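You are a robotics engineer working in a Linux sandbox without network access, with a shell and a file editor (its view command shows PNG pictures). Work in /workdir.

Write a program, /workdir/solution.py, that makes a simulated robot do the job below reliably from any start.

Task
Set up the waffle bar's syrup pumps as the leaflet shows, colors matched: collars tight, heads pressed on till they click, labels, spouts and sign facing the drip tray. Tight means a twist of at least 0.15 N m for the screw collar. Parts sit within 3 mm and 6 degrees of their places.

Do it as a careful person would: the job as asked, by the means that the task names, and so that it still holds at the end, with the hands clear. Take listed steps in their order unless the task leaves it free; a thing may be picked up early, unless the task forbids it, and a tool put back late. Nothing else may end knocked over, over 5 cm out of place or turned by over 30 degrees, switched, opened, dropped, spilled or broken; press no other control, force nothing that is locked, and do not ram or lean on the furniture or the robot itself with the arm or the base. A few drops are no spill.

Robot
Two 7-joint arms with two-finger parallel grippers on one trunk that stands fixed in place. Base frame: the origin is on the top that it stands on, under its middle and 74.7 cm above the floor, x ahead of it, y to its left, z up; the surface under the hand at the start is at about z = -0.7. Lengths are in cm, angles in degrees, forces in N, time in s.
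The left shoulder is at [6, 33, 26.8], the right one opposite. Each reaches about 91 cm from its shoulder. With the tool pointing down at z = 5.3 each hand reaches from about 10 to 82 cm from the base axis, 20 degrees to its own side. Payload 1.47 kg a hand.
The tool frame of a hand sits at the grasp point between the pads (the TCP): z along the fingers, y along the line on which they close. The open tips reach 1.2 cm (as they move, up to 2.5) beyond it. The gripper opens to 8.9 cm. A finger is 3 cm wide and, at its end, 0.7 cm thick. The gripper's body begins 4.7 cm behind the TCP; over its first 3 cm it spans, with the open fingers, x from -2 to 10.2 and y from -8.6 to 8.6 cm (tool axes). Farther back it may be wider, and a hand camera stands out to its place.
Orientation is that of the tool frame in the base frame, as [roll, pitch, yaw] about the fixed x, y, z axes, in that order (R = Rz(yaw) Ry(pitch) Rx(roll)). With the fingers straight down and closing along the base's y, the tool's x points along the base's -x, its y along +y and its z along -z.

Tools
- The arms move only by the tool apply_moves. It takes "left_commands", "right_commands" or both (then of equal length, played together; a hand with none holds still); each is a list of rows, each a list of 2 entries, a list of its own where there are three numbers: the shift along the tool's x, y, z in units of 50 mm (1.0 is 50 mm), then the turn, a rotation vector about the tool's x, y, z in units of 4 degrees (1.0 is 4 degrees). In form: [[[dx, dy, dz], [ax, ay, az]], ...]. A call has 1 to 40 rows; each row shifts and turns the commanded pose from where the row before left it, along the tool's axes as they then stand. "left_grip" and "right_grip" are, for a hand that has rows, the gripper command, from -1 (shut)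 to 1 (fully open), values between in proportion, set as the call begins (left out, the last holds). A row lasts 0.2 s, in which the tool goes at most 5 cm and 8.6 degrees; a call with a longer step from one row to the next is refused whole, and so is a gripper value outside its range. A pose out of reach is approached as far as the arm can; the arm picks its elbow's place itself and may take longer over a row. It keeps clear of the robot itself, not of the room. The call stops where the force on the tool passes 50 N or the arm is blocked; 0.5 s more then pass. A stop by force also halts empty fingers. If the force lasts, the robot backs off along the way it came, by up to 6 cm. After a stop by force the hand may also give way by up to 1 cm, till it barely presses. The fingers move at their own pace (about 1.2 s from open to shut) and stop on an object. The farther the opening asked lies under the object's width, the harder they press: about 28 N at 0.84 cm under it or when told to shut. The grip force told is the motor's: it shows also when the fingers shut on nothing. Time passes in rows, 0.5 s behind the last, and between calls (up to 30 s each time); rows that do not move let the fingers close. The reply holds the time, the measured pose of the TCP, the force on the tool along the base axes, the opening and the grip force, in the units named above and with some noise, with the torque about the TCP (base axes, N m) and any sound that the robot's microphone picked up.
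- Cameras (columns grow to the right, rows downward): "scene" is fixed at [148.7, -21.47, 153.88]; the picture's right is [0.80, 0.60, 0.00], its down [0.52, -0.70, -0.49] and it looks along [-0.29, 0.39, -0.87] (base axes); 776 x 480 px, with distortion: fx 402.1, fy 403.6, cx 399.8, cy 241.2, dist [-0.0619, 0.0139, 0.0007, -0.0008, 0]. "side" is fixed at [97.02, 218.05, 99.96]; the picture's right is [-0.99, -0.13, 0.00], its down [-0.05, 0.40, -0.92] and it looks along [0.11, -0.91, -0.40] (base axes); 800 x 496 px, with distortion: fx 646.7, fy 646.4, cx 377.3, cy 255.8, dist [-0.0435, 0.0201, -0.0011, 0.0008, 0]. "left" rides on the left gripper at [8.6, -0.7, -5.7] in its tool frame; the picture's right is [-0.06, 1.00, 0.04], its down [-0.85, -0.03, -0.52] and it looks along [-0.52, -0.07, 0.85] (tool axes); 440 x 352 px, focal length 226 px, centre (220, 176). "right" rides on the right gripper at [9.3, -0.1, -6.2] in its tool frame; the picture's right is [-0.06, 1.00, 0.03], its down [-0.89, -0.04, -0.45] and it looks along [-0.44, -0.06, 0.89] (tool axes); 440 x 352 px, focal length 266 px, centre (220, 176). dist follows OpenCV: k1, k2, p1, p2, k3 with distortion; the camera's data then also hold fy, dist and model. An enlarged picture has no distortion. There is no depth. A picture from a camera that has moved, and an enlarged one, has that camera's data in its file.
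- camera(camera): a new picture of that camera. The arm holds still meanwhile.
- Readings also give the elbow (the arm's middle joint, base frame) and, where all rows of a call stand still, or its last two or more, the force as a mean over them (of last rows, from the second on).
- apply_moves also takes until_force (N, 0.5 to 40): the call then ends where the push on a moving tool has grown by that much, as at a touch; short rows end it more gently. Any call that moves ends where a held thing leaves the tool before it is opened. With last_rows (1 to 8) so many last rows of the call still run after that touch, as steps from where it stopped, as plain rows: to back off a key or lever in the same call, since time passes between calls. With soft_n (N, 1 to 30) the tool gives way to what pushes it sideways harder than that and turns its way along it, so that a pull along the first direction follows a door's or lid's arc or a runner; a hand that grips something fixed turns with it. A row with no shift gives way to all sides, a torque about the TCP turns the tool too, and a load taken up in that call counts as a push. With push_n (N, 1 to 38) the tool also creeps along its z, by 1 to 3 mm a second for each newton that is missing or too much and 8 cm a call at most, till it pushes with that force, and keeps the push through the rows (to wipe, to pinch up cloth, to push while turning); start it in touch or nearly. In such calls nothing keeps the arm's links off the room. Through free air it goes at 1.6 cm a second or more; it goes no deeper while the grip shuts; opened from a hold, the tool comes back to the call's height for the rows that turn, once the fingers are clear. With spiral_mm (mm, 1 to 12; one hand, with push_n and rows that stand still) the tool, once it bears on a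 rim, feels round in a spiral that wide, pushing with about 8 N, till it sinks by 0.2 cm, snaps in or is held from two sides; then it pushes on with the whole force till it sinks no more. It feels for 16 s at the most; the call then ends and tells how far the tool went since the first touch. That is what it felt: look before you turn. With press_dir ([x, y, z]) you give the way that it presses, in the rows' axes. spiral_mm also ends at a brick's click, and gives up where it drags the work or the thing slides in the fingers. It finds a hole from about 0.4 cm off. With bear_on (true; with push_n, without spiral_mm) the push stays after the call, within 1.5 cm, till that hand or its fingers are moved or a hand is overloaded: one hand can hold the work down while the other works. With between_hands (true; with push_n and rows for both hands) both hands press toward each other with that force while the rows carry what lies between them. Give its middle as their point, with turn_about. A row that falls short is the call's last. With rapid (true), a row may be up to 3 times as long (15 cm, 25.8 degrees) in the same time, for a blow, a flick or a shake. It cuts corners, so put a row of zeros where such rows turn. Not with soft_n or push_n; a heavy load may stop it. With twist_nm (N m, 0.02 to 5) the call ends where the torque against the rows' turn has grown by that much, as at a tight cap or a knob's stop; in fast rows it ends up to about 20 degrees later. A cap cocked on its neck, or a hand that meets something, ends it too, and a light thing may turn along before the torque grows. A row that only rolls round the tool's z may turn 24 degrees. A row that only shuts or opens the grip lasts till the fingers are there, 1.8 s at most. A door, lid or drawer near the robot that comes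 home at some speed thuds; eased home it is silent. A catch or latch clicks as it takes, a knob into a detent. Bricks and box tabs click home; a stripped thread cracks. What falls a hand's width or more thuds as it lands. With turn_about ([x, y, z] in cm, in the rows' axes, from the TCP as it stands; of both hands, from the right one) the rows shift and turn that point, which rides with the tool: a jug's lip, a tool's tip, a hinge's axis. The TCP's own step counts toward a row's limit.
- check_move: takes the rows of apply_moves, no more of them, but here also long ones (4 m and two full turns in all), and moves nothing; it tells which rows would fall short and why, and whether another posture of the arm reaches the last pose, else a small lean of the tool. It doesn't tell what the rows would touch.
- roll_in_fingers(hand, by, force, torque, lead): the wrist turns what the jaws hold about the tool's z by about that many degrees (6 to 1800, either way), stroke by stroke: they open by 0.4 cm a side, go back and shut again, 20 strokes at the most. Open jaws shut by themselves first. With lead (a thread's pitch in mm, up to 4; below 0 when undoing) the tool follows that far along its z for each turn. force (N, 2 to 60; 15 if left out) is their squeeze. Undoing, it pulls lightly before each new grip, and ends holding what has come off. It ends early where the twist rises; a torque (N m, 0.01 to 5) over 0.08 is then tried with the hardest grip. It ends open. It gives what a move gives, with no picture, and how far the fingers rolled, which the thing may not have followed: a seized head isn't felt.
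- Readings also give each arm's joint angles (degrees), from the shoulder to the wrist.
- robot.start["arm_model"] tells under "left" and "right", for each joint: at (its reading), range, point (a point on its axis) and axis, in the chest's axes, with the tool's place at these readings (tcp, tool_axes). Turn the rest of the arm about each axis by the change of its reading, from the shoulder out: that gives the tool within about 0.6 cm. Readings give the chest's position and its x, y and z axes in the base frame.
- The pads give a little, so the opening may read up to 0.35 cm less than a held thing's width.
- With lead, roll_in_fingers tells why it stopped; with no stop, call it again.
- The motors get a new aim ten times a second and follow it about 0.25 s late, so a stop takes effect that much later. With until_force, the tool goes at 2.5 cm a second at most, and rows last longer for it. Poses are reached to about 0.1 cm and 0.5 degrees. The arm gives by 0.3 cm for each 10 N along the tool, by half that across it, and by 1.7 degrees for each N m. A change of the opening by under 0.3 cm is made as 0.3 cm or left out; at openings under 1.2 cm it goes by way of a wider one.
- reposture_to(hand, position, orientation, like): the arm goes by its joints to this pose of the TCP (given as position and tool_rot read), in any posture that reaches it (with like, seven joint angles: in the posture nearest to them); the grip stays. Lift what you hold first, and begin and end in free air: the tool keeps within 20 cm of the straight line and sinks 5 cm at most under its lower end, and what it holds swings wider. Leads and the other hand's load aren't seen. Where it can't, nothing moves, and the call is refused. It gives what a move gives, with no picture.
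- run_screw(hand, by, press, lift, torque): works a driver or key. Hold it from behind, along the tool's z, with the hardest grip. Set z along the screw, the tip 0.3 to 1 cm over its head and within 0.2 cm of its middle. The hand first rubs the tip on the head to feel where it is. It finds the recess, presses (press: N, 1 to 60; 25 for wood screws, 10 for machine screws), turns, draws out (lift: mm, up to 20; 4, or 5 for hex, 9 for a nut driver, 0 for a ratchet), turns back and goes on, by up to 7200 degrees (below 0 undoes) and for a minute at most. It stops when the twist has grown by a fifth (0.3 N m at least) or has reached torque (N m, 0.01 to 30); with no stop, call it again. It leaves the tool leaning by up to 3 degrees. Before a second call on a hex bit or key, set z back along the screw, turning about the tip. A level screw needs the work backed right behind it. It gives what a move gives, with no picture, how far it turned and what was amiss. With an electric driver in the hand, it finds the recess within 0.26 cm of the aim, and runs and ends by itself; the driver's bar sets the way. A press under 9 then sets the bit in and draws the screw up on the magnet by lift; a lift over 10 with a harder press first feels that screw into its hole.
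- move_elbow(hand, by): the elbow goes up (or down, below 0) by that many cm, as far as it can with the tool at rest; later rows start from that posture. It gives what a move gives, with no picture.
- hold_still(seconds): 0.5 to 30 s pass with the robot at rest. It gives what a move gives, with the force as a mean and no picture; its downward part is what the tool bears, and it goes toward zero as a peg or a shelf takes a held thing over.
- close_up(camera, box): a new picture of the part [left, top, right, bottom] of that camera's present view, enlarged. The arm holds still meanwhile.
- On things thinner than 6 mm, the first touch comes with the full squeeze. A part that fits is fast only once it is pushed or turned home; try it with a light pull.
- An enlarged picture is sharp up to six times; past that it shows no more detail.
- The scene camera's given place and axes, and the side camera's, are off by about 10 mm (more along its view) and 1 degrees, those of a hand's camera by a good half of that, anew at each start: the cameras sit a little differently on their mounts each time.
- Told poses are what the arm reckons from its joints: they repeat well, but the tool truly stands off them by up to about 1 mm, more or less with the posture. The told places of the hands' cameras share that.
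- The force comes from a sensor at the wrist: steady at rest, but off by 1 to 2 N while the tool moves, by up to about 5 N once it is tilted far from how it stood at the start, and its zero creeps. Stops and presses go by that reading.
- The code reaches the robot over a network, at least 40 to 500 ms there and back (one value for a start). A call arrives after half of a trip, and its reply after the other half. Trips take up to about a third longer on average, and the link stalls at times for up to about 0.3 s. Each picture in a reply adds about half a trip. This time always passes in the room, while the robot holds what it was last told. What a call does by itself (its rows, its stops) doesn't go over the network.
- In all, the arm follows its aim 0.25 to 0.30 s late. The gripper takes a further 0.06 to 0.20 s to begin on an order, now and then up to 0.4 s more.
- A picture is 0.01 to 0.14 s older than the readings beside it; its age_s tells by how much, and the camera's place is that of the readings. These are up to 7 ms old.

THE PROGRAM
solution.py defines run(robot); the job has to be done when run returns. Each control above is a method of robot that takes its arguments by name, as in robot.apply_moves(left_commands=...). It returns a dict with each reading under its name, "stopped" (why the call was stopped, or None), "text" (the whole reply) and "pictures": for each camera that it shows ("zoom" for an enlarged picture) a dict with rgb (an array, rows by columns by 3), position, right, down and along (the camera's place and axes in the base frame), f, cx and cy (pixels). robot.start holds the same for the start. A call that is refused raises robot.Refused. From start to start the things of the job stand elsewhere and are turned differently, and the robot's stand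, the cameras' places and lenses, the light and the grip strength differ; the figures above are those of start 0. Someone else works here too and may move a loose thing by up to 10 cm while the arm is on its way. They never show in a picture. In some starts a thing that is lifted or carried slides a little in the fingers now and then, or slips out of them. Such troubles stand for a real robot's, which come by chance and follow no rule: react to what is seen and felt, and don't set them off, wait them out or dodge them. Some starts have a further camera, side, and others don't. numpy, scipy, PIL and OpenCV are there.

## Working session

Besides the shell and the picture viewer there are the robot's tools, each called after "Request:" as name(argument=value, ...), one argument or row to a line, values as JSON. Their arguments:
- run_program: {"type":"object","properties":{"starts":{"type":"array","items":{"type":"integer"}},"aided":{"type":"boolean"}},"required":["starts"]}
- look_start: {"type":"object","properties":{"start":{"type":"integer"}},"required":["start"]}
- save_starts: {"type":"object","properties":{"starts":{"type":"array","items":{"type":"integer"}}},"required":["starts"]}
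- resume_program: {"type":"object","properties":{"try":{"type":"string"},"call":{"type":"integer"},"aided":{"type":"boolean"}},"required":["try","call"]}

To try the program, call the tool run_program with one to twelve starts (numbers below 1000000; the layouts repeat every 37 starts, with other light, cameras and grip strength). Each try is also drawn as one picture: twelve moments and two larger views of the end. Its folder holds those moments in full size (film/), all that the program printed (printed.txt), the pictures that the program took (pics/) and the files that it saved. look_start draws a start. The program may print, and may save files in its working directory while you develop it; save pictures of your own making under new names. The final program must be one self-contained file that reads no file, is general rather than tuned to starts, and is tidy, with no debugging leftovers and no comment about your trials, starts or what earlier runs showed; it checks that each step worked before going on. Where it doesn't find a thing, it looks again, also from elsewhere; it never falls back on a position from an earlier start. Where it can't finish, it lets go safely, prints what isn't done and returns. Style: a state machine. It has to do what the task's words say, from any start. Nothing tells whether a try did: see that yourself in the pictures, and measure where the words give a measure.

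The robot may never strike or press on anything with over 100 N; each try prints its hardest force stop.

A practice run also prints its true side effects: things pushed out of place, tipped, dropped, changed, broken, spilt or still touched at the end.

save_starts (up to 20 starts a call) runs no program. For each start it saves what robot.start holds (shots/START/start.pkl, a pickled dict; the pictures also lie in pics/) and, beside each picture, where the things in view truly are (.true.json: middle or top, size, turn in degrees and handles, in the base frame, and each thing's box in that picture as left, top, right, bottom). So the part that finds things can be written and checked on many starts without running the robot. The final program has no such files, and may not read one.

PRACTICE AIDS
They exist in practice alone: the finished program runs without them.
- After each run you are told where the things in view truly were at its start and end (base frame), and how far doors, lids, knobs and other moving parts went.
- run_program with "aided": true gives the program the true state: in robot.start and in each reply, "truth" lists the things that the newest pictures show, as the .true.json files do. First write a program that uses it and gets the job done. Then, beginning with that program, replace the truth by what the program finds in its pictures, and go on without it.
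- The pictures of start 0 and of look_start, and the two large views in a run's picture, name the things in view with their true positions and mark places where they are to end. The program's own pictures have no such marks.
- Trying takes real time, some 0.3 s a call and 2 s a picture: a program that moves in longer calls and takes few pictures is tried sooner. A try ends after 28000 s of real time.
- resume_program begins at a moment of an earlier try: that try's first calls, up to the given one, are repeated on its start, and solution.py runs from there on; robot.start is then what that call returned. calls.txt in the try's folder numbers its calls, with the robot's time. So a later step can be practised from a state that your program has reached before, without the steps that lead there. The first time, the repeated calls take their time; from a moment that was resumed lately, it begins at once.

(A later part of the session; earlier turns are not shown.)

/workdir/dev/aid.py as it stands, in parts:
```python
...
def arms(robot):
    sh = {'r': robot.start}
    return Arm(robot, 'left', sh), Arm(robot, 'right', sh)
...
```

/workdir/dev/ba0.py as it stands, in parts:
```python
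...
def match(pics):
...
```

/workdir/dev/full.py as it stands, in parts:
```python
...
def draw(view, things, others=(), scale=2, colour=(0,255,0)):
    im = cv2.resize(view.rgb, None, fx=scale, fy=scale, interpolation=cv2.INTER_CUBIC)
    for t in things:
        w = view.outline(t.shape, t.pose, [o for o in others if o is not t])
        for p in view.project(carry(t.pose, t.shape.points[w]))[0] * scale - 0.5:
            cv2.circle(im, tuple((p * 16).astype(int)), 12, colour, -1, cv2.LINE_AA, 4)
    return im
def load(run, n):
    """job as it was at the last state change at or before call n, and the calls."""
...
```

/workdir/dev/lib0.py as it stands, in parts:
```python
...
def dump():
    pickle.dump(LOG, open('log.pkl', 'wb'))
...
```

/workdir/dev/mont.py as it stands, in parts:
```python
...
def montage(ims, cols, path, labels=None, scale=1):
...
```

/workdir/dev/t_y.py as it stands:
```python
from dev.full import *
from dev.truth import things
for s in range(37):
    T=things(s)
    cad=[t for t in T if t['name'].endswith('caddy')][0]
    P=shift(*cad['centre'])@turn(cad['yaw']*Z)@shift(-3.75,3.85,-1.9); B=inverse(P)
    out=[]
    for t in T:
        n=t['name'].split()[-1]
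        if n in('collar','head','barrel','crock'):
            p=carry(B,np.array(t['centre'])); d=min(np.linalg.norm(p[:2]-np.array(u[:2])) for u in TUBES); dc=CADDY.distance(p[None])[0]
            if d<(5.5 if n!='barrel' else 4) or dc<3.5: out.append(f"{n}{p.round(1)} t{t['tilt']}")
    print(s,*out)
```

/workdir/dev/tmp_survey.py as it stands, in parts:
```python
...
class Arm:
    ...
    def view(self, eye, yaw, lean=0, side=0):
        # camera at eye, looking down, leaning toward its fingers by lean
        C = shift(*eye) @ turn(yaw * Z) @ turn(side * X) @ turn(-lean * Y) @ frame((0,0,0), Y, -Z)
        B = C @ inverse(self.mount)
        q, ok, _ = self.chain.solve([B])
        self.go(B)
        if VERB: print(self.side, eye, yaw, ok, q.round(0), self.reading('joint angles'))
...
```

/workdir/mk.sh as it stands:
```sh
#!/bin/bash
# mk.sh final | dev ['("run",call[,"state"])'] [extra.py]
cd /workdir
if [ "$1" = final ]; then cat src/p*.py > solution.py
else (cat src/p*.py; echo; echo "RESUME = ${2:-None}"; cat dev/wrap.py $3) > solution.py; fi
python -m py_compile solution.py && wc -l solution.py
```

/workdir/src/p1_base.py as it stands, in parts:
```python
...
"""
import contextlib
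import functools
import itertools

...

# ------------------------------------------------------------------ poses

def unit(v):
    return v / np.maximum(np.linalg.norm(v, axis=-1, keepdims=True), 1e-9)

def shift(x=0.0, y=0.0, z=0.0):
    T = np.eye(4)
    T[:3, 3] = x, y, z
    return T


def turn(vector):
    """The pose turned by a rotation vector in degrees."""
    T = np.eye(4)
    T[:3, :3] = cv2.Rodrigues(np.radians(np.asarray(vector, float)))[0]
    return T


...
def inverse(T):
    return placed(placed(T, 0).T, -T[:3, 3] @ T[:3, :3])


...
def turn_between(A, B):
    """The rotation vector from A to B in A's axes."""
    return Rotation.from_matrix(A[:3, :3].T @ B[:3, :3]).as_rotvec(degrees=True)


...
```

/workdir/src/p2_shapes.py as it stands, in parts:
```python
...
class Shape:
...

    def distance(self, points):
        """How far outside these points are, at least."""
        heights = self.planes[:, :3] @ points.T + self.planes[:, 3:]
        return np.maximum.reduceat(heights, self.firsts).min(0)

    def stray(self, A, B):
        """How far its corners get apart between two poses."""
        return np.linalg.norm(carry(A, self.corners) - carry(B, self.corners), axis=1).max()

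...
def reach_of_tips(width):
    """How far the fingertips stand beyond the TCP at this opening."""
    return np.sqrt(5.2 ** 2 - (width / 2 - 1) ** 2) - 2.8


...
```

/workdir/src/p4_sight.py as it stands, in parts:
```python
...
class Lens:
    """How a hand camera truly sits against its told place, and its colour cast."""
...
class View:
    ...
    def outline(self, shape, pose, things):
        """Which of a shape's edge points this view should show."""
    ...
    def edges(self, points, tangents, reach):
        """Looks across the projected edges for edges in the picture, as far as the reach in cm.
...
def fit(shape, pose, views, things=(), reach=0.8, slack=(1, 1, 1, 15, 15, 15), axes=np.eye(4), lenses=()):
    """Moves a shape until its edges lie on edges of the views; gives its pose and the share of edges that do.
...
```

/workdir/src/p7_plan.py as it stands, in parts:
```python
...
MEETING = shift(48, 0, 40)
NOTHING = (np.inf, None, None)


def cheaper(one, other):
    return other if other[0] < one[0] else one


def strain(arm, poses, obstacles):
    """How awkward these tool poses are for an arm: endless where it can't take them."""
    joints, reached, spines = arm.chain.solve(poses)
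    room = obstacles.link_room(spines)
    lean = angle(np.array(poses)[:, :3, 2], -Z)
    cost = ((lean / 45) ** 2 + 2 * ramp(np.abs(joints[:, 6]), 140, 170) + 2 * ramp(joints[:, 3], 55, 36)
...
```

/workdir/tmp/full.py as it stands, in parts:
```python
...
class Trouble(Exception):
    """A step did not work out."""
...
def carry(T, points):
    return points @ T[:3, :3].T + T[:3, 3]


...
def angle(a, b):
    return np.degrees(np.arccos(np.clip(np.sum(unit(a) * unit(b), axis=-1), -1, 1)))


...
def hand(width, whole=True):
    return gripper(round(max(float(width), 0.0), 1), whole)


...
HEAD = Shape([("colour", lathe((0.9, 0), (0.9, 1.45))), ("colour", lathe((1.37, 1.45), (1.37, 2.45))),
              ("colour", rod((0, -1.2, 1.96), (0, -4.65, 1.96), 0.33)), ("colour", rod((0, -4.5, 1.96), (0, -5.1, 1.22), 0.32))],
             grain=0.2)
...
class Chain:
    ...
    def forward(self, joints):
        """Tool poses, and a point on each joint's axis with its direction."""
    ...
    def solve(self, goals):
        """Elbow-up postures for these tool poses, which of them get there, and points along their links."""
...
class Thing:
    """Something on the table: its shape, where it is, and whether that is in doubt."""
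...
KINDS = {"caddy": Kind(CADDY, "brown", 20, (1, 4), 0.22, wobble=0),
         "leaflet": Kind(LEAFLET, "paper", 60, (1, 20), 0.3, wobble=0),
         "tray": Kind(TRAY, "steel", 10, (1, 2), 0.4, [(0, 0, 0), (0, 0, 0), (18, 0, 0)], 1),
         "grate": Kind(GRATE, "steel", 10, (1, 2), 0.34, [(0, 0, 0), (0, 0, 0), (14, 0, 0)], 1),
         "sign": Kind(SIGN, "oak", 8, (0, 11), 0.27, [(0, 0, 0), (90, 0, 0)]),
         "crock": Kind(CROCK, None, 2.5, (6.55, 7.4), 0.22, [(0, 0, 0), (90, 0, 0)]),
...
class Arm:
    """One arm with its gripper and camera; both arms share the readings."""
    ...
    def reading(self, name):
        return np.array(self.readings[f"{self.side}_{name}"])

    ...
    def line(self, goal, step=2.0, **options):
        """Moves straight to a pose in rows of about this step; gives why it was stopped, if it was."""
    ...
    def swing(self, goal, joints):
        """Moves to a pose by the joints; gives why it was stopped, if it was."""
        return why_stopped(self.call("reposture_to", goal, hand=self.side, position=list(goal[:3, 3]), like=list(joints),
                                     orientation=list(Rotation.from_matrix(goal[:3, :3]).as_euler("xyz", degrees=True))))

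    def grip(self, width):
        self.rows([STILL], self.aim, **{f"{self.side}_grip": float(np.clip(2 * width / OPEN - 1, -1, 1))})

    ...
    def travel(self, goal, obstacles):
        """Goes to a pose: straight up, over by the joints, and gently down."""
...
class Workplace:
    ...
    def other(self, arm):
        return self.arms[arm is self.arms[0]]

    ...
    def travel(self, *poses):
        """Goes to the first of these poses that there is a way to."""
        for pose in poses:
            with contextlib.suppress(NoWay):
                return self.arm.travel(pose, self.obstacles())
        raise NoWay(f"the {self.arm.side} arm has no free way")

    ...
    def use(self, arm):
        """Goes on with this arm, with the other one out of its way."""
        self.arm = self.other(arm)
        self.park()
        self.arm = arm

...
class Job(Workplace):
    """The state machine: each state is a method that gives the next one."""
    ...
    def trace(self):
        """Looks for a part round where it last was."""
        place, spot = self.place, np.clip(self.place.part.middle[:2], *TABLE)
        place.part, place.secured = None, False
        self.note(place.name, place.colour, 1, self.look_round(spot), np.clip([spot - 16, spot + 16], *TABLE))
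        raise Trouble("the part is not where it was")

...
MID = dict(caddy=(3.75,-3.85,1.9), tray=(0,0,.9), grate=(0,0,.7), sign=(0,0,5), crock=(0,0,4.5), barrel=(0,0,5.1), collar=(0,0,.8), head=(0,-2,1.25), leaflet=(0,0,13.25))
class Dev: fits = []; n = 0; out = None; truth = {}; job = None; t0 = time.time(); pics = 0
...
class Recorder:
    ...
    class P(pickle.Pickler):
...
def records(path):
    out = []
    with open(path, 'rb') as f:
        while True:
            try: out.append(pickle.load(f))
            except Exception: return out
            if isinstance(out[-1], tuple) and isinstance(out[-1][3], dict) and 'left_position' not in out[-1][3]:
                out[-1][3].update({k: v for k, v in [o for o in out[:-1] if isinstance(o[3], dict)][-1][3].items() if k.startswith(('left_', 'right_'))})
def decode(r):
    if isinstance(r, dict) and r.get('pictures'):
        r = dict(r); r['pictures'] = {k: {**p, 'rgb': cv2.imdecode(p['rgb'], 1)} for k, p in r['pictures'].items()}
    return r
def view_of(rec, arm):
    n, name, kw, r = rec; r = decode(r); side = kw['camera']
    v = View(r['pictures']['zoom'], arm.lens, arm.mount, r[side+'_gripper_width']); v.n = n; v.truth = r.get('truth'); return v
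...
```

```bash
cd /workdir && export OMP_NUM_THREADS=1 && sed -i 's/^    cad=\[t for t in T if t\[.name.\].endswith(.caddy.)\]\[0\]/    cad=([t for t in T if t["name"].endswith("caddy")]+[None])[0]\n    if cad is None: print(s,"nocaddy",len(T)); continue/' dev/t_y.py && python -m dev.t_y; cat dev/fake.py
```

```text
0 collar[28.9 -3.1  0.8] t0
1 barrel[33.1 -1.1  5.1] t0
2 barrel[37.2 -2.2  1.1] t81 collar[29.   3.5  0.8] t0 collar[29.9 -4.7  0.8] t0
3 barrel[24.8  4.3  1.1] t81 collar[37.   4.9  0.8] t0
4 collar[40.9  4.6  0.8] t0
5 nocaddy 16
6
7 nocaddy 16
8 nocaddy 16
9 barrel[24.5  0.6  5.1] t0 collar[30.9  5.3  0.8] t0
10 barrel[35.5 -1.1  5.1] t4 collar[41.8  0.1  0.8] t0
11 nocaddy 16
12 nocaddy 16
13 barrel[23.8 -6.2  1.1] t81 collar[33.   5.   0.8] t0
14
15 nocaddy 16
16 nocaddy 16
17 barrel[27.4  2.3  1.1] t81
18 barrel[31.   0.3  5.1] t0
19 barrel[33.9 -0.7  1.1] t81 collar[34.6 -1.8  4. ] t132 collar[23.5 -5.2  0.8] t0
20 barrel[24.5  0.6  5.1] t0
21 nocaddy 16
22 nocaddy 16
23 nocaddy 16
24 collar[24.9  4.7  0.8] t0
25 collar[41.2  0.6  0.8] t0
26 nocaddy 16
27 barrel[23.8  4.6  1. ] t81 collar[26.5 -3.2  0.8] t0
28 barrel[24.5  0.3  5.1] t0 head[37.3  5.8  1.2] t0
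29 nocaddy 16
30 nocaddy 16
31
32 nocaddy 16
33 barrel[37.   3.6  1.1] t81 collar[28.5  5.1  0.8] t0
34 barrel[28.2 -2.4  1.1] t81 collar[25.3  4.8  0.8] t0
35
36 nocaddy 16
"""Crude offline robot: perfect motion, flat-shaded pictures. python -m dev.fake START"""
from dev.full import *
from dev.truth import things as tthings, start as tstart
RGB = dict(brown=(125,85,70), wood=(205,160,95), white=(245,245,240), cream=(235,220,180), black=(60,60,60), steel=(150,155,155), vague=(140,150,148), red=(200,35,50), blue=(35,70,200), orange=(235,130,35))
class Fake:
    class Refused(Exception): pass
    def __init__(self, s, change=None):
        self.start = tstart(s); self.r = {k: v for k, v in self.start.items() if k != 'pictures'}
        self.arms = {side: Arm(None, side, dict(self.start)) for side in ('left','right')}
        self.pose = {k: a.pose for k, a in self.arms.items()}; self.w = dict(left=8.88, right=8.88); self.held = {}
        self.T = []
        for t in tthings(s):
            k = t['name'].split()[-1]
            if k in KINDS:
                col = {'maple':'orange','blueberry':'blue','strawberry':'red'}.get(t['name'].split()[0], t['name'].split()[0]) if k in ('crock','head') else None
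                self.T.append(Thing(k, KINDS[k].shape, shift(*t['centre']) @ turn(t['yaw']*Z) @ turn(t['tilt']*X) @ shift(*-np.array(MID[k])), col))
        self.cp = [t for t in self.T if t.name == 'caddy'][0].pose
        self.T.append(Thing('holders', HOLDERS, self.cp)); self.hulls = {}; self.events = change(self) if change else None
    def reply(self, **more):
        for k, T in self.pose.items():
            q, ok, sp = self.arms[k].chain.solve([T])
            if not ok[0]: log('FAKE: unreachable', k, pv(T))
            self.r.update({k+'_position': list(T[:3,3].round(2).tolist()), k+'_tool_rot': Rotation.from_matrix(T[:3,:3]).as_euler('xyz', degrees=True).round(2).tolist(), k+'_gripper_width': self.w[k], k+'_joint angles': q[0], k+'_elbow': sp[0,1], k+'_mean force': [0,0,0]})
        return {**self.r, 'stopped': None, 'pictures': {}, **more}
    def apply_moves(self, **kw):
        side = 'left' if 'left_commands' in kw else 'right'; job = Dev.job; rows = kw[side+'_commands']
        assert 1 <= len(rows) <= 40
        if side+'_grip' in kw:
            w = (kw[side+'_grip'] + 1) * 4.45
            if side in self.held and w > self.w[side]:
                t = self.held.pop(side)[0]; p = job.place
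                if not self.held:
                    if gap(t.pose, p.seat)[0] < p.fitting.snug + .1: t.pose = placed(t.pose, p.seat[:3,3])
                    else: t.pose = shift(z=-over_floor(self.cp, carry(t.pose, t.shape.corners)).min()) @ t.pose
            elif side not in self.held:
                for t in self.T:
                    p = carry(inverse(self.pose[side]) @ t.pose, t.shape.skin); p = p[(abs(p[:,0]) < 1.35) & (abs(p[:,1]) < self.w[side]/2) & (p[:,2] < 2.2) & (p[:,2] > -1.5)]
                    if len(p) > 2 and t.name in FITTINGS:
                        ww = job.grasp.width if t.name == job.place.name else np.ptp(p[:,1])
                        if w < ww: w = ww; self.held[side] = (t, inverse(self.pose[side]) @ t.pose)
            else: w = self.w[side]
            self.w[side] = round(float(w), 2)
        for d, a in rows:
            if np.linalg.norm(d) > 1 or np.linalg.norm(a) * 4 > 8.6: raise self.Refused('row too long')
            self.pose[side] = self.pose[side] @ shift(*np.array(d)*5) @ turn(np.array(a)*4)
            if side in self.held:
                t, h = self.held[side]; t.pose = self.pose[side] @ h; p = job.place
                if self.events and self.events(side, t):
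                    del self.held[side]; self.w[side] = 0.0
                    return self.reply(stopped='the held thing left the tool')
                if 'until_force' in kw and self.pose[side][2,:3] @ d < -1e-4 and (np.linalg.norm((t.pose-p.seat)[:2,3]) < .5 and t.pose[2,3] < p.seat[2,3] + p.fitting.snug - .4 or over_floor(self.cp, carry(t.pose, t.shape.corners)).min() < 0): return self.reply(stopped='force')
        return self.reply(**({'heard': 'snap'} if kw.get('until_force', 0) > 25 else {}))
    def roll_in_fingers(self, **kw): return self.reply(stopped='the twist at the wrist rose to the torque asked for', **{'fingers rolled': 750})
    def reposture_to(self, hand, position, orientation, like):
        T = shift(*position); T[:3,:3] = Rotation.from_euler('xyz', orientation, degrees=True).as_matrix(); self.pose[hand] = T
        if hand in self.held:
            t, h = self.held[hand]; t.pose = T @ h
            if self.events and self.events(hand, t):
                del self.held[hand]; self.w[hand] = 0.0
                return self.reply(stopped='the held thing left the tool')
        return self.reply()
    def move_elbow(self, **kw): return self.reply()
    def hold_still(self, **kw): return self.reply()
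    def close_up(self, camera, box):
        a = self.arms[camera]; C = self.pose[camera] @ a.mount; z = 440 / (box[2] - box[0])
        f, c = a.focus * z, (np.array([220,176]) - box[:2]) * z
        im = np.zeros((704, 880, 3), np.uint8); im[:] = (240,190,110); zb = np.zeros((704,880), np.float32)
        u, v = np.meshgrid((np.arange(880)+.5)/2, (np.arange(704)+.5)/2); rays = np.dstack([(u-c[0])/f, (v-c[1])/f, np.ones_like(u)]).astype(np.float32)
        def poly(P, col, n=None, bias=0):
            q = carry(inverse(C), P)
            if q[:,2].min() < 0.5: return
            px = (c + f * q[:,:2] / q[:,2:]) * 2 - .5
            lo = np.clip(np.floor(px.min(0)).astype(int), 0, [880,704]); hi = np.clip(np.ceil(px.max(0)).astype(int) + 1, 0, [880,704])
            if (hi <= lo).any(): return
            m = np.zeros((hi-lo)[::-1], np.uint8); cv2.fillConvexPoly(m, ((px - lo) * 16).round().astype(np.int32), 1, 8, 4)
            nn = n @ C[:3,:3]; d = nn @ q[0]
            if d > -1e-3: return
            sl = np.s_[lo[1]:hi[1], lo[0]:hi[0]]; inv = np.minimum(rays[sl] @ nn / d, 1 / q[:,2].min()) * (1 + bias); m = (m > 0) & (inv > zb[sl])
            zb[sl][m] = inv[m]; im[sl][m] = np.clip(np.array(col) * (0.8 + 0.2 * n[2] + .08 * n[0] + .04 * n[1]), 0, 255)
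        for x in range(-38, 44, 10):
            for y in (-28, -11): poly(carry(self.cp, np.array([(x,y,0),(min(x+10,44),y,0),(min(x+10,44),y+17,0),(x,y+17,0)], float)), (225,200,150), Z)
        for t in self.T + [Thing('fingers', gripper(round(self.w[k],1), False), self.pose[k]) for k in self.pose]:
            q = carry(inverse(C), t.middle)
            if q[2] > t.shape.radius + 1 and (abs(c + f*q[:2]/q[2] - [220,176]) > np.array([220,176]) + 1.5*f*t.shape.radius/q[2]).any(): continue
            paints = dict(caddy=['brown']*2, holders=['wood']*4, leaflet=['white'], tray=['vague'], grate=['vague']*2, sign=['wood'], crock=['cream',t.colour,'cream'], barrel=['white']*4+['steel'], collar=['black'], head=[t.colour]*4, fingers=['black']*8)[t.name]
            for so, pa in zip(t.shape.solids, paints):
                if id(so) not in self.hulls:
                    h = ConvexHull(so); fs = []
                    for e in np.unique(h.equations.round(5), axis=0):
                        P = so[abs(so @ e[:3] + e[3]) < 2e-3]; F = frame(P.mean(0), [.3,.5,.7], e[:3]); l = carry(inverse(F), P); fs.append((P[np.argsort(np.arctan2(l[:,1], l[:,0]))], e[:3]))
                    self.hulls[id(so)] = fs
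                for P, n in self.hulls[id(so)]: poly(carry(t.pose, P), RGB[pa], t.pose[:3,:3] @ n)
            rect = lambda x, y, z: np.array([(x[0],y,z[0]),(x[1],y,z[0]),(x[1],y,z[1]),(x[0],y,z[1])], float)
            marks = dict(caddy=lambda: [(loop(2.82,2.82,3.8)+[x,0,0], (90,55,40), Z) for x in POCKETS] + [(loop(2.9,.5,3.8)+[*SLOT,0], (70,45,35), Z), (loop(12.15,2.83,1.38)+[*RECESS,0], (100,65,52), Z)] + [(rect((x-3.2,x+3.2),-4,(1.7,3.3)), RGB[k], -Y) for x, k in zip(POCKETS, ('orange','blue','red'))],
                tray=lambda: [(loop(11.73,2.42,1.56,.2), (90,105,100), Z)], grate=lambda: [(loop(.2,1.7,1.35,.19)+[x,0,0], (40,40,40), Z) for x in np.linspace(-11.05,11.05,23)],
                crock=lambda: [(lathe((.84,9)), (40,35,30), Z), (rect((-2.2,2.2),-2.68,(2.9,6.3)), RGB[t.colour], -Y)], collar=lambda: [(lathe((.74,1.56)), (20,20,20), Z), (lathe((1.45,0)), (25,25,25), -Z)], sign=lambda: [(rect((-2.5,2.5),-.4,(5,9.7)), (40,40,40), -Y)]).get(t.name, list)()
            for P, col, n in marks: poly(carry(t.pose, P), col, t.pose[:3,:3] @ n, 2e-3)
        im = cv2.resize(im, (440,352), interpolation=cv2.INTER_AREA)
        truth = [dict(name=t.name, centre=carry(t.pose, np.array(MID[t.name], float)), tilt=round(angle(t.pose[:3,2], Z)), yaw=round(np.degrees(np.arctan2(t.pose[1,0], t.pose[0,0])))) for t in self.T if t.name in MID]
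        return self.reply(truth=truth, pictures={'zoom': dict(rgb=im, position=C[:3,3], right=C[:3,0], down=C[:3,1], along=C[:3,2], f=f, cx=c[0], cy=c[1])})
def go(s, change=None, tag=''):
    import os, shutil
    d = f'/workdir/runs/000_fake{s}{tag}'; shutil.rmtree(d, ignore_errors=True); os.makedirs(d); os.chdir(d)
    run(Fake(s, change))
if __name__ == '__main__': go(int(sys.argv[1]))
```

```bash
cd /workdir && export OMP_NUM_THREADS=1 && cat > dev/t_x.py <<'E'
from dev.full import *
rows=[]
for r in sorted(glob.glob('runs/02[23]*')):
    C=records(r+'/calls.pkl'); arms={s:Arm(None,s,decode(C[0][3])) for s in('left','right')}; last=C[0][3]
    for n,name,kw,rep in C[1:]:
        if name=='reposture_to':
            a=arms[kw['hand']]; q0=np.array(last[kw['hand']+'_joint angles']); q1=np.array(kw['like'])
            T,_,_=a.chain.forward(np.linspace(q0,q1,40)); P=T[:,:3,3]; d=P[-1]-P[0]; s=np.clip((P-P[0])@d/(d@d+1e-9),0,1)
            dev=np.linalg.norm(P-P[0]-s[:,None]*d,axis=1).max(); sink=min(P[0,2],P[-1,2])-P[:,2].min()
            ok=isinstance(rep,dict)
            dq=np.abs(np.array(rep[kw['hand']+'_joint angles'])-q1).max() if ok else 0
            dur=rep['t']-lt if ok else 0
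            rows.append((r[-3:],n,ok,round(dev,1),round(sink,1),round(dq),q0.round(),q1.round(),round(dur,1)))
        if isinstance(rep,dict):
            last=rep; lt=rep.get('t',0) or lt
        if n==1: lt=0
print(len(rows))
for r in rows:
    if not r[2] or r[3]>17 or r[4]>4 or r[5]>25: print(*r)
E
sed -i 's/^rows=\[\]/rows=[]; lt=0/' dev/t_x.py; python -m dev.t_x | cut -c1-200
```

```text
2213
115 63 True 3.8 0.0 26 [-29.   6.   7.  91.  -7. 100. 164.] [ 18.  -1.   0. 113.   2.  68. 122.] 2.1
116 21 True 3.4 0.0 28 [-23.   3.   9.  95.  -6. 104. 161.] [ 25.   1.  -0. 111.  -1.  72. 119.] 3.1
117 110 True 3.2 0.0 27 [-13.  -2.  10. 101.  -7. 100. 162.] [ 33.   2.   0. 109.  -0.  70. 115.] 2.1
111 512 True 5.7 0.0 31 [-20.   4.   1. 127.   0.  49. -26.] [  39.    1.   -0.  124.   -0.   55. -121.] 2.7
111 520 True 0.0 0.0 30 [   9.    2.   30.  124.   -1.   54. -120.] [  39.    1.   -0.  124.   -0.   54. -126.] 1.5
112 357 False 11.5 7.8 0 [ 74.  18.  -3. 101. -50.  88. 124.] [  22.   12.    3.  111.   55.   80. -123.] 0
112 359 False 7.9 2.6 0 [ 73.  21.  -2. 104. -50.  85. 128.] [  22.    7.    1.  101.   54.   90. -112.] 0
112 361 False 10.2 6.3 0 [ 74.  18.  -2. 101. -50.  88. 124.] [  22.    9.    2.  107.   54.   84. -118.] 0
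113 294 True 20.4 0.0 3 [ 67.  29.  -0.  86. -17.  66. -63.] [ -40.  -17.   -0.  123.   -0.   75. -130.] 3.6
115 322 False 0.8 0.0 0 [-17. -36.   3. 163.  30.  67. 133.] [  -2.   12.    2.  121.   64.   95. -137.] 0
115 324 False 1.8 0.0 0 [-18. -40.   2. 159.  28.  75. 136.] [  -3.   17.    3.  122.   64.   92. -141.] 0
115 326 False 0.2 0.0 0 [-17. -36.   3. 163.  30.  67. 133.] [  -2.    8.    1.  119.   65.   98. -131.] 0
118 207 True 18.7 0.0 3 [ 66.  28.  -1.  87. -15.  74. -69.] [ -40.  -17.    0.  123.    0.   75. -130.] 4.0
118 225 False 6.5 0.1 0 [-28.  10.  -2. 118.   4.  74.   7.] [  14.   16.    3.  115.   69.   90. -133.] 0
120 466 True 5.8 4.9 2 [ -4.  -4.  -3. 127.  86.  96.  74.] [-40. -15.  -0. 105.  -0.  91.  50.] 2.7
```

```bash
cd /workdir && export OMP_NUM_THREADS=1 && cat > dev/t_x.py <<'E'
from dev.full import *
rows=[]
for r in sorted(glob.glob('runs/02[23]*')):
    C=records(r+'/calls.pkl'); arms={s:Arm(None,s,decode(C[0][3])) for s in('left','right')}; last=C[0][3]
    for n,name,kw,rep in C[1:]:
        if name=='reposture_to':
            a=arms[kw['hand']]; q0=np.array(last[kw['hand']+'_joint angles']); q1=np.array(kw['like'])
            T,pts,_=a.chain.forward(np.linspace(q0,q1,40)); H=hand(1.4)
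            low=np.array([carry(t,H.corners)[:,2].min() for t in T]); lean=angle(T[:,:3,2],-Z)
            ok=isinstance(rep,dict)
            rows.append((r[-3:],n,ok,round(min(low[0],low[-1])-low.min(),1),round(low.min(),1),lean[[0,-1]].round(),lean.max().round(),T[[0,-1],2,3].round(),q0.round(),q1.round(),'' if ok else rep[:200]))
        if isinstance(rep,dict): last=rep
for r in rows:
    if not r[2] or r[3]>3 or (r[6]>66): print(*r)
E
python -m dev.t_x | sed 's/\. / /g; s/  */ /g' | cut -c1-260
```

```text
111 438 True 0.0 13.4 [19 75.] 75.0 [16 30.] [ 11 -38 6 164 -19 47 -8.] [ 14 36 7 78 56 113 -125.] 
111 450 True 2.5 13.3 [75 13.] 75.0 [19 19.] [ 12 51 6 70 51 111 -132.] [38 32 1 78 5 83 42.] 
112 357 False 8.2 14.3 [55 56.] 56.0 [26 25.] [ 74 18 -3 101 -50 88 124.] [ 22 12 3 111 55 80 -123.] it found no way there; nothing moved
112 359 False 2.9 16.0 [55 56.] 56.0 [22 36.] [ 73 21 -2 104 -50 85 128.] [ 22 7 1 101 54 90 -112.] it found no way there; nothing moved
112 361 False 6.7 16.2 [55 56.] 56.0 [26 30.] [ 74 18 -2 101 -50 88 124.] [ 22 9 2 107 54 84 -118.] it found no way there; nothing moved
115 322 False 0.0 12.1 [28 75.] 75.0 [15 25.] [-17 -36 3 163 30 67 133.] [ -2 12 2 121 64 95 -137.] it found no way there; nothing moved
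115 324 False 0.0 16.2 [28 75.] 75.0 [19 21.] [-18 -40 2 159 28 75 136.] [ -3 17 3 122 64 92 -141.] it found no way there; nothing moved
115 326 False 0.0 12.0 [28 75.] 75.0 [15 30.] [-17 -36 3 163 30 67 133.] [ -2 8 1 119 65 98 -131.] it found no way there; nothing moved
115 334 True 0.0 14.6 [20 75.] 75.0 [17 25.] [27 44 1 61 8 93 31.] [ -2 12 2 121 64 95 -137.] 
115 345 True 0.0 11.6 [75 20.] 75.0 [15 25.] [ -6 27 0 116 60 93 -148.] [25 22 1 84 8 92 30.] 
118 225 False 0.3 11.6 [22 75.] 75.0 [15 25.] [-28 10 -2 118 4 74 7.] [ 14 16 3 115 69 90 -133.] it found no way there; nothing moved
118 226 True 0.0 11.9 [22 75.] 75.0 [15 30.] [-28 10 -2 118 4 74 7.] [ 15 12 2 114 69 92 -128.] 
118 237 True 0.0 11.9 [75 15.] 75.0 [15 24.] [ 10 30 3 112 65 89 -144.] [39 27 1 78 7 89 42.] 
120 454 True 0.0 12.8 [ 1 90.] 90.0 [15 40.] [-14 -8 -2 139 -1 50 -41.] [ 7 -5 -1 128 93 86 74.] 
120 457 True 2.7 25.0 [ 0 95.] 95.0 [30 39.] [ -37 -17 -3 122 -1 75 -129.] [ 3 -4 -1 132 96 91 -80.] 
120 466 True 0.3 28.3 [90 0.] 90.0 [40 40.] [ -4 -4 -3 127 86 96 74.] [-40 -15 -0 105 -0 91 50.] 
120 468 True 1.4 19.6 [95 6.] 95.0 [40 23.] [ 4 -3 8 129 103 82 -80.] [ 33 -20 0 137 -4 59 41.] 
```

```bash
cd /workdir && export OMP_NUM_THREADS=1 && cat > dev/mk_pairs.py <<'E'
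"""in-hand picture pairs of a run -> tmp/pairs.pkl"""
from dev.full import *
import re
out=[]
for r in sorted(glob.glob('runs/023*')):
    L=open(r+'/trace.txt').read().splitlines(); calls={c[0]:c for c in records(r+'/calls.pkl')}; ref=None
    for l in L:
        m=re.match(r' *(\d+) == (\w+) \[(.*)\] (\w+)',l)
        if m:
            if m[2] in('pick','hand_over'): ref=None; fresh=m[2]=='pick'
            elif m[2]=='carry_over' and fresh: n0=int(m[1])
        elif re.match(r' *\d+  hold',l) and fresh:
            n=int(l.split()[0])
            if ref is None:
                job,_,st=load(r[5:],n0); a=job.arm; ref=(calls[n],a.held.name,a.hold,a.lens.offset,a.lens.cast,a.mount)
            else: out.append((r[-3:],ref,calls[n]))
pickle.dump(out,open('tmp/pairs.pkl','wb')); print(len(out))
E
time python -m dev.mk_pairs
```

```text
134
real	0m39.164s
user	0m37.265s
sys	0m1.069s
```

```bash
cd /workdir && export OMP_NUM_THREADS=1 && python - <<'E'
import re
p='src/p4_sight.py'; s=open(p).read()
s+='''

class Imprint:
    """The edges that the hand's camera shows of a part when it is grasped, to tell later whether it has slid."""

    def __init__(self, shape, hold, view):
        tool = view.fingers.pose
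        pose, _ = fit(shape, tool @ hold, [view], (), 0.4, (0.1, 0.1, 0.1, 1, 1, 1), tool)
        which = view.outline(shape, pose, [])
        points, tangents = shape.points[which], shape.tangents[which]
        if len(which):
            ways, places, strengths, _ = view.edges(carry(pose, points), tangents @ pose[:3, :3].T, 0.2)
            votes = strengths * np.exp(-0.5 * (places / 0.08) ** 2)
            points = points + places[range(len(which)), votes.argmax(1), None] * ways / np.sum(ways ** 2, 1, keepdims=True) @ pose[:3, :3]
            points, tangents = points[votes.max(1) > 0.2], tangents[votes.max(1) > 0.2]
        self.shape, self.pose = shape.traced(points, tangents), inverse(tool) @ pose

    def slide(self, view, tips):
        """How the part has moved in the tool's axes since it was last seen, if it has; it may swing about the tips."""
        tool, best = view.fingers.pose, NOTHING
        was = tool @ self.pose
        _, unmoved = fit(self.shape, was, [view], (), 0.2, (0.02, 0.02, 0.02, 0.2, 0.2, 0.2), tool)
        for x, z, tilt in itertools.product((0, -0.5, 0.5), (0, 0.5, 1.0), (0, -9, 9)):
            guess = tool @ shift(x, 0, z + tips) @ turn(tilt * Y) @ shift(z=-tips) @ self.pose
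            pose, share = fit(self.shape, guess, [view], (), 0.7, (0.1, 0.03, 0.2, 0.5, 2, 2), tool)
            best = cheaper(best, (0.04 * self.shape.stray(pose, was) - share, pose, share))
        self.debug = (round(unmoved, 2), round(best[2], 2), round(self.shape.stray(best[1], was), 2), len(self.shape.points))
        if best[2] < 1.15 * unmoved + 0.05 or self.shape.stray(best[1], was) < 0.1:
            return None
        self.pose, before = inverse(tool) @ best[1], self.pose
        return self.pose @ inverse(before)
'''
open(p,'w').write(s)
p='src/p2_shapes.py'; s=open(p).read()
s=s.replace('''    def distance(self, points):
        """How far outside''','''    def traced(self, points, tangents):
        """A copy that has only these edge points, and hides none of them."""
        trace = copy.copy(self)
        trace.points, trace.tangents, trace.planes = points, tangents, self.planes + [0, 0, 0, self.radius]
        trace.faces, trace.sharp = np.tile([Z, -Z], (len(points), 1, 1)), np.ones(len(points), bool)
        return trace

    def distance(self, points):
        """How far outside''')
open(p,'w').write(s)
p='src/p1_base.py'; s=open(p).read()
s=s.replace('import contextlib\n','import contextlib\nimport copy\n')
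s=s.replace('''

# ------------------------------------------------------------------ poses
''','''

NOTHING = (np.inf, None, None)


def cheaper(one, other):
    """The better of two choices, each of which begins with its cost."""
    return other if other[0] < one[0] else one


# ------------------------------------------------------------------ poses
''')
open(p,'w').write(s)
p='src/p7_plan.py'; s=open(p).read()
s=s.replace('''NOTHING = (np.inf, None, None)


def cheaper(one, other):
    return other if other[0] < one[0] else one
''','')
open(p,'w').write(s)
E
cat > dev/t_hold.py <<'E'
from dev.full import *
P=pickle.load(open('tmp/pairs.pkl','rb'))
class A: pass
def tp(rec,name):
    _,_,kw,rep=rec; side=kw['camera']
    T=shift(*rep[side+'_position']); T[:3,:3]=Rotation.from_euler('xyz',rep[side+'_tool_rot'],degrees=True).as_matrix()
    ts=[t for t in rep.get('truth') or [] if t['name'].endswith(name)]
    if not ts: return np.zeros(3),0
    t=min(ts,key=lambda t:np.linalg.norm(t['centre']-T[:3,3])); return carry(inverse(T),np.array(t['centre'])), t['yaw']-rep[side+'_tool_rot'][2]
t0=time.time(); last=None; stats={}
for r,(ref,name,hold,off,cast,mount),rec in P:
    a=A(); a.lens=Lens(); a.lens.offset,a.lens.cast,a.mount=off,cast,mount
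    if last!=(r,ref[0]): im=Imprint(KINDS[name].shape,hold,view_of(ref,a)); prev=ref
    last=(r,ref[0]); v=view_of(rec,a)
    S=im.slide(v,reach_of_tips(rec[3][rec[2]['camera']+'_gripper_width'])-.6)
    m=carry(hold,np.array(MID[name],float)); d=tp(rec,name)[0]-tp(prev,name)[0]; dy=(tp(rec,name)[1]-tp(prev,name)[1]+180)%360-180; prev=rec
    stats.setdefault(name,[]).append(im.debug[:2])
    if S is not None or np.linalg.norm(d)>.25: print(r,rec[0],name,*im.debug,'true',d.round(2),round(dy) if name=='head' else '','|',*(() if S is None else ((carry(S,m)-m).round(2),turn_between(np.eye(4),S).round(1))))
for k,v in stats.items(): print(k,np.percentile(v,[0,10,50],axis=0).T.round(2).tolist())
print(time.time()-t0)
E
python -m dev.t_hold
```

```text
112 58 tray 0.34 0.69 0.79 92 true [0.14 0.06 0.45]  | [-0.5   0.02  0.43] [-0.   0.8  0.4]
112 339 barrel 0.52 0.53 0.02 57 true [-0.27  0.01 -0.02]  |
112 351 barrel 0.18 0.55 0.33 57 true [ 0.4  -0.07  0.23]  | [-0.04  0.    0.22] [-0.   1.3 -0.3]
112 355 barrel 0.11 0.33 0.51 57 true [-0.07  0.17  0.02]  | [-0.48 -0.    0.12] [-0.  -0.5 -0.1]
112 605 collar 0.78 0.82 0.02 102 true [-0.24 -0.06 -0.07]  |
112 684 head 0.06 0.49 0.22 98 true [ 0.15 -0.09 -0.11] 6 | [-0.    0.01 -0.11] [0.  1.8 0.2]
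113 276 crock 0.23 0.85 0.59 185 true [-0.08 -0.08  0.5 ]  | [ 0.01 -0.    0.58] [ 0.1  0.1 -0.1]
113 349 barrel 0.26 0.51 0.69 139 true [-0.04 -0.02  0.11]  | [-0.32 -0.02  0.43] [-0.  -1.7  0.1]
116 64 tray 0.59 0.74 1.94 138 true [-0.17 -0.01  0.05]  | [-0.5   0.03  1.67] [-0.   0.9  0.5]
117 64 tray 0.27 0.62 0.56 121 true [0.01 0.07 0.57]  | [0.5  0.01 0.18] [-0.   0.2  0.2]
117 155 crock 0.24 0.69 0.31 135 true [0.06 0.08 0.31]  | [0.07 0.   0.27] [-0.1 -0.3  0.2]
117 228 crock 0.29 0.86 0.38 156 true [0.09 0.02 0.47]  | [-0.    0.    0.37] [ 0.   0.1 -0.1]
tray [[0.27, 0.34, 0.68], [0.6, 0.62, 0.74]]
grate [[0.86, 0.86, 0.91], [0.85, 0.86, 0.92]]
crock [[0.23, 0.52, 0.81], [0.62, 0.7, 0.83]]
barrel [[0.11, 0.42, 0.59], [0.33, 0.48, 0.6]]
collar [[0.67, 0.68, 0.77], [0.67, 0.7, 0.78]]
head [[0.06, 0.63, 0.69], [0.49, 0.65, 0.71]]
sign [[0.78, 0.78, 0.78], [0.83, 0.83, 0.83]]
31.425747632980347
```

```bash
cd /workdir && export OMP_NUM_THREADS=1 && cat > dev/t_hold2.py <<'E'
from dev.full import *
P=pickle.load(open('tmp/pairs.pkl','rb'))
class A: pass
want=[tuple(w.split(':')) for w in sys.argv[1:]]; ims=[]; lab=[]
for r,(ref,name,hold,off,cast,mount),rec in P:
    if (r,str(rec[0])) not in want: continue
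    a=A(); a.lens=Lens(); a.lens.offset,a.lens.cast,a.mount=off,cast,mount
    v0=view_of(ref,a); im=Imprint(KINDS[name].shape,hold,v0); v=view_of(rec,a)
    for w in (v0,v): ims.append(draw(w,[Thing('x',im.shape,w.fingers.pose@im.pose)])); lab.append(f'{r}:{w.n}')
montage(ims,4,'tmp/m.png',lab,.5)
E
python -m dev.t_hold2 112:58 116:64 117:64 112:355 113:349 112:684
```

```text
(no output)
```

View /workdir/tmp/m.png

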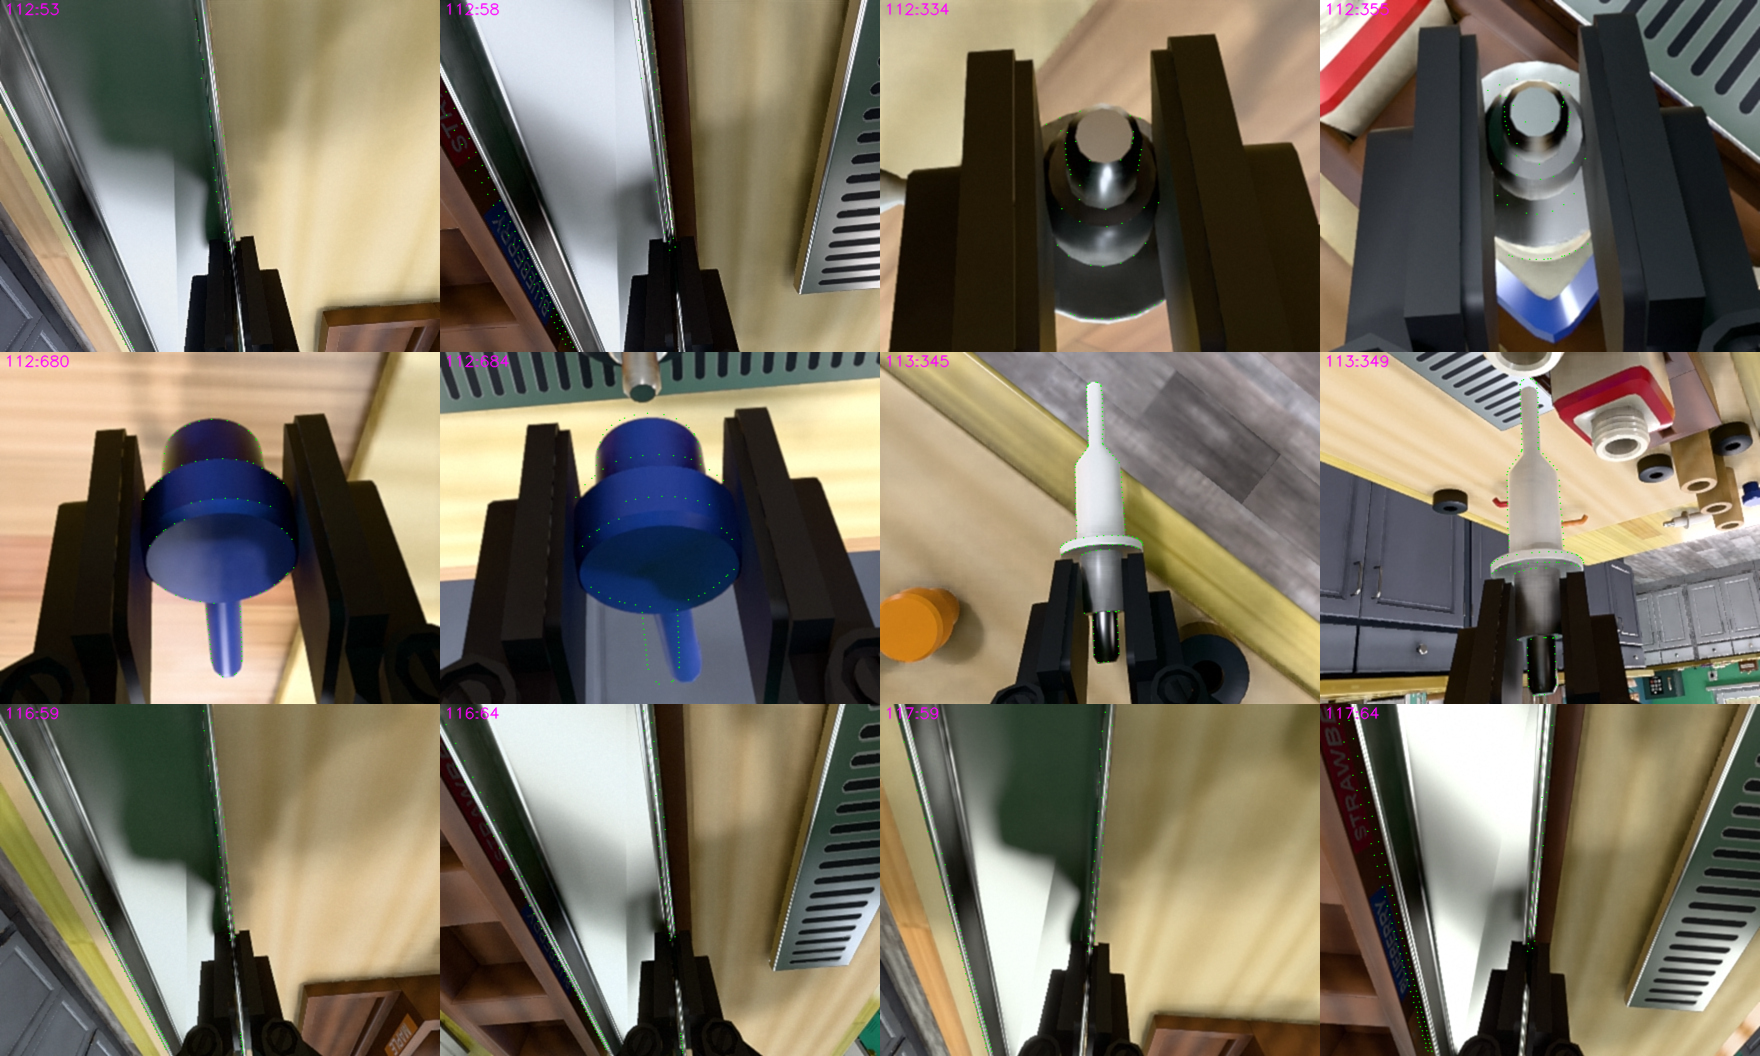

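```bash
cd /workdir && export OMP_NUM_THREADS=1 && python - <<'E'
p='src/p4_sight.py'; s=open(p).read()
i=s.index('    def slide(self')
s=s[:i]+'''    def slide(self, view, tips):
        """How the part has moved in the tool's axes since it was last seen, if it has; it stays between the fingertips."""
        tool = view.fingers.pose
        was, pivot = tool @ self.pose, shift(z=tips - 0.6)

        def trial(guess, cost=0.0):
            pose, share = fit(self.shape, guess, [view], (), 0.7, (0.2, 0.03, 0.2, 0.5, 2, 2), tool)
            skin = carry(inverse(tool) @ pose, self.shape.skin)
            fallen = skin[np.abs(skin[:, 0]) < 1.4, 2].min(initial=9) > tips
            return cost + 0.06 * self.shape.stray(pose, was) + fallen - share, pose, share

        best = min((trial(tool @ shift(x, 0, z) @ pivot @ turn(tilt * Y) @ inverse(pivot) @ self.pose, 0.1 * abs(x))
                    for x in (0, -0.5, 0.5) for z in (0, 0.4, 0.8) for tilt in (0, -9, 9)), key=lambda each: each[0])
        _, pose, share = min([best] + [trial(best[1] @ turn(spin * Z), 0.03) for spin in (-14, -6, 6, 14)], key=lambda each: each[0])
        _, unmoved = fit(self.shape, was, [view], (), 0.2, (0.02, 0.02, 0.02, 0.2, 0.2, 0.2), tool)
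        self.debug = (round(unmoved, 2), round(share, 2), round(self.shape.stray(pose, was), 2), len(self.shape.points))
        if share < 1.1 * unmoved + 0.05 or self.shape.stray(pose, was) < 0.1:
            return None
        self.pose = inverse(tool) @ pose
        return inverse(tool) @ pose @ inverse(was) @ tool
'''
open(p,'w').write(s)
E
python -m dev.t_hold
```

```text
112 58 tray 0.34 0.47 1.76 92 true [0.14 0.06 0.45]  | [-0.18 -0.    0.28] [-0.  -6.8 -1.2]
112 339 barrel 0.52 0.54 0.02 57 true [-0.27  0.01 -0.02]  |
112 351 barrel 0.18 0.6 0.34 57 true [ 0.4  -0.07  0.23]  | [-0.08  0.01  0.22] [-5.4  1.2  2.3]
112 355 barrel 0.13 0.39 0.59 57 true [-0.07  0.17  0.02]  | [-0.42  0.02  0.11] [12.6 -0.3 -6.3]
112 605 collar 0.78 0.82 0.02 102 true [-0.24 -0.06 -0.07]  |
112 684 head 0.06 0.64 0.52 98 true [ 0.15 -0.09 -0.11] 6 | [ 0.02  0.2  -0.1 ] [-0.1  2.3 -5.5]
113 276 crock 0.23 0.84 0.58 185 true [-0.08 -0.08  0.5 ]  | [ 0.02 -0.    0.57] [ 0.1  0.  -0.1]
113 349 barrel 0.26 0.53 0.59 139 true [-0.04 -0.02  0.11]  | [-0.25 -0.02  0.35] [-0.  -1.9  0.1]
113 385 barrel 0.5 0.7 0.16 68 true [-0.04  0.06  0.03]  | [ 0.01 -0.    0.03] [-4.3  0.4  3.9]
117 64 tray 0.27 0.57 0.24 121 true [0.01 0.07 0.57]  | [0.   0.01 0.18] [ 0.  -0.3 -0.2]
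117 155 crock 0.24 0.69 0.3 135 true [0.06 0.08 0.31]  | [0.09 0.   0.27] [-0.1 -0.2  0.2]
117 228 crock 0.29 0.87 0.37 156 true [0.09 0.02 0.47]  | [0.   0.   0.36] [ 0.   0.1 -0.1]
tray [[0.27, 0.34, 0.59], [0.39, 0.47, 0.61]]
grate [[0.86, 0.86, 0.91], [0.35, 0.37, 0.48]]
crock [[0.23, 0.52, 0.81], [0.62, 0.7, 0.83]]
barrel [[0.13, 0.42, 0.59], [0.39, 0.5, 0.62]]
collar [[0.67, 0.68, 0.77], [0.67, 0.7, 0.79]]
head [[0.06, 0.64, 0.69], [0.62, 0.64, 0.71]]
sign [[0.78, 0.78, 0.78], [0.84, 0.84, 0.84]]
34.976430892944336
```

```bash
cd /workdir && export OMP_NUM_THREADS=1 && sed -i "s/_gripper_width'\])-.6)/_gripper_width']))/" dev/t_hold.py && python - <<'E'
p='src/p4_sight.py'; s=open(p).read()
s=s.replace("for spin in (-14, -6, 6, 14)]","for spin in self.spins]")
s=s.replace("""        self.shape, self.pose = shape.traced(points, tangents), inverse(tool) @ pose
""","""        self.shape, self.pose = shape.traced(points, tangents), inverse(tool) @ pose
        self.spins = (-14, -6, 6, 14) if shape is HEAD else ()
""")
open(p,'w').write(s)
E
python -m dev.t_hold
```

```text
112 58 tray 0.34 0.66 0.53 92 true [0.14 0.06 0.45]  | [0.   0.01 0.42] [-0.   0.5  0.2]
112 339 barrel 0.52 0.54 0.02 57 true [-0.27  0.01 -0.02]  |
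112 351 barrel 0.18 0.54 0.33 57 true [ 0.4  -0.07  0.23]  | [-0.09  0.    0.23] [-0.   1.  -0.3]
112 355 barrel 0.1 0.37 0.45 57 true [-0.07  0.17  0.02]  | [-0.43 -0.    0.1 ] [-0.  -0.3 -0.1]
112 605 collar 0.78 0.82 0.02 102 true [-0.24 -0.06 -0.07]  |
112 684 head 0.06 0.64 0.52 98 true [ 0.15 -0.09 -0.11] 6 | [ 0.02  0.2  -0.1 ] [-0.1  2.3 -5.5]
113 276 crock 0.23 0.84 0.58 185 true [-0.08 -0.08  0.5 ]  | [ 0.02 -0.    0.57] [ 0.1  0.  -0.1]
113 349 barrel 0.26 0.53 0.59 139 true [-0.04 -0.02  0.11]  | [-0.25 -0.02  0.35] [-0.  -1.9  0.1]
117 64 tray 0.27 0.61 0.73 121 true [0.01 0.07 0.57]  | [ 0.   -0.    0.67] [ 0.1 -0.3 -0.3]
117 155 crock 0.24 0.69 0.3 135 true [0.06 0.08 0.31]  | [0.09 0.   0.27] [-0.1 -0.2  0.2]
117 228 crock 0.29 0.87 0.37 156 true [0.09 0.02 0.47]  | [0.   0.   0.36] [ 0.   0.1 -0.1]
tray [[0.27, 0.34, 0.67], [0.58, 0.59, 0.67]]
grate [[0.86, 0.86, 0.91], [0.85, 0.86, 0.92]]
crock [[0.23, 0.52, 0.81], [0.62, 0.7, 0.83]]
barrel [[0.1, 0.42, 0.59], [0.37, 0.5, 0.6]]
collar [[0.67, 0.68, 0.77], [0.67, 0.7, 0.78]]
head [[0.06, 0.64, 0.69], [0.62, 0.64, 0.71]]
sign [[0.78, 0.78, 0.78], [0.84, 0.84, 0.84]]
33.0534451007843
```

```bash
cd /workdir && export OMP_NUM_THREADS=1 && sed -i '/self.debug = /d' src/p4_sight.py && cat > dev/e9.py <<'E'

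def run(robot):
    Dev.out = open('trace.txt', 'w')
    robot = Recorder(robot); job = Job(robot); Dev.job = job
    for name, n in (('023_start115', 322), ('023_start118', 225), ('023_start112', 359)):
        C = {c[0]: c for c in records('/workdir/runs/%s/calls.pkl' % name)}
        kw = C[n][2]; arm = job.arms[kw['hand'] == 'left']; job.use(arm)
        last = [C[k][3] for k in sorted(C) if k < n and isinstance(C[k][3], dict)][-1]
        q0, q1 = np.array(last[arm.side + '_joint angles']), np.array(kw['like'])
        T = arm.chain.forward(np.array([q0, q1]))[0]
        T = [shift(z=4) @ t for t in T]; q0, q1 = arm.chain.solve(T)[0]
        arm.grip(1.4)
        def go(qa, qb, depth=0):
            try:
                arm.swing(arm.chain.forward(qb[None])[0][0], qb); print('ok', depth, qb.round(), arm.reading('joint angles').round())
            except robot.Refused as e:
                print('refused', depth, qb.round(), e)
                if depth > 2: raise Trouble('no')
                go(qa, (qa + qb) / 2, depth + 1); go((qa + qb) / 2, qb, depth + 1)
        print(name, arm.side)
        try:
            job.travel(shift(z=8) @ T[0]); arm.line(T[0]); go(q0, q1)
        except Trouble as e: print(e)
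E
./mk.sh dev None dev/e9.py
```

```text
1776 solution.py
```

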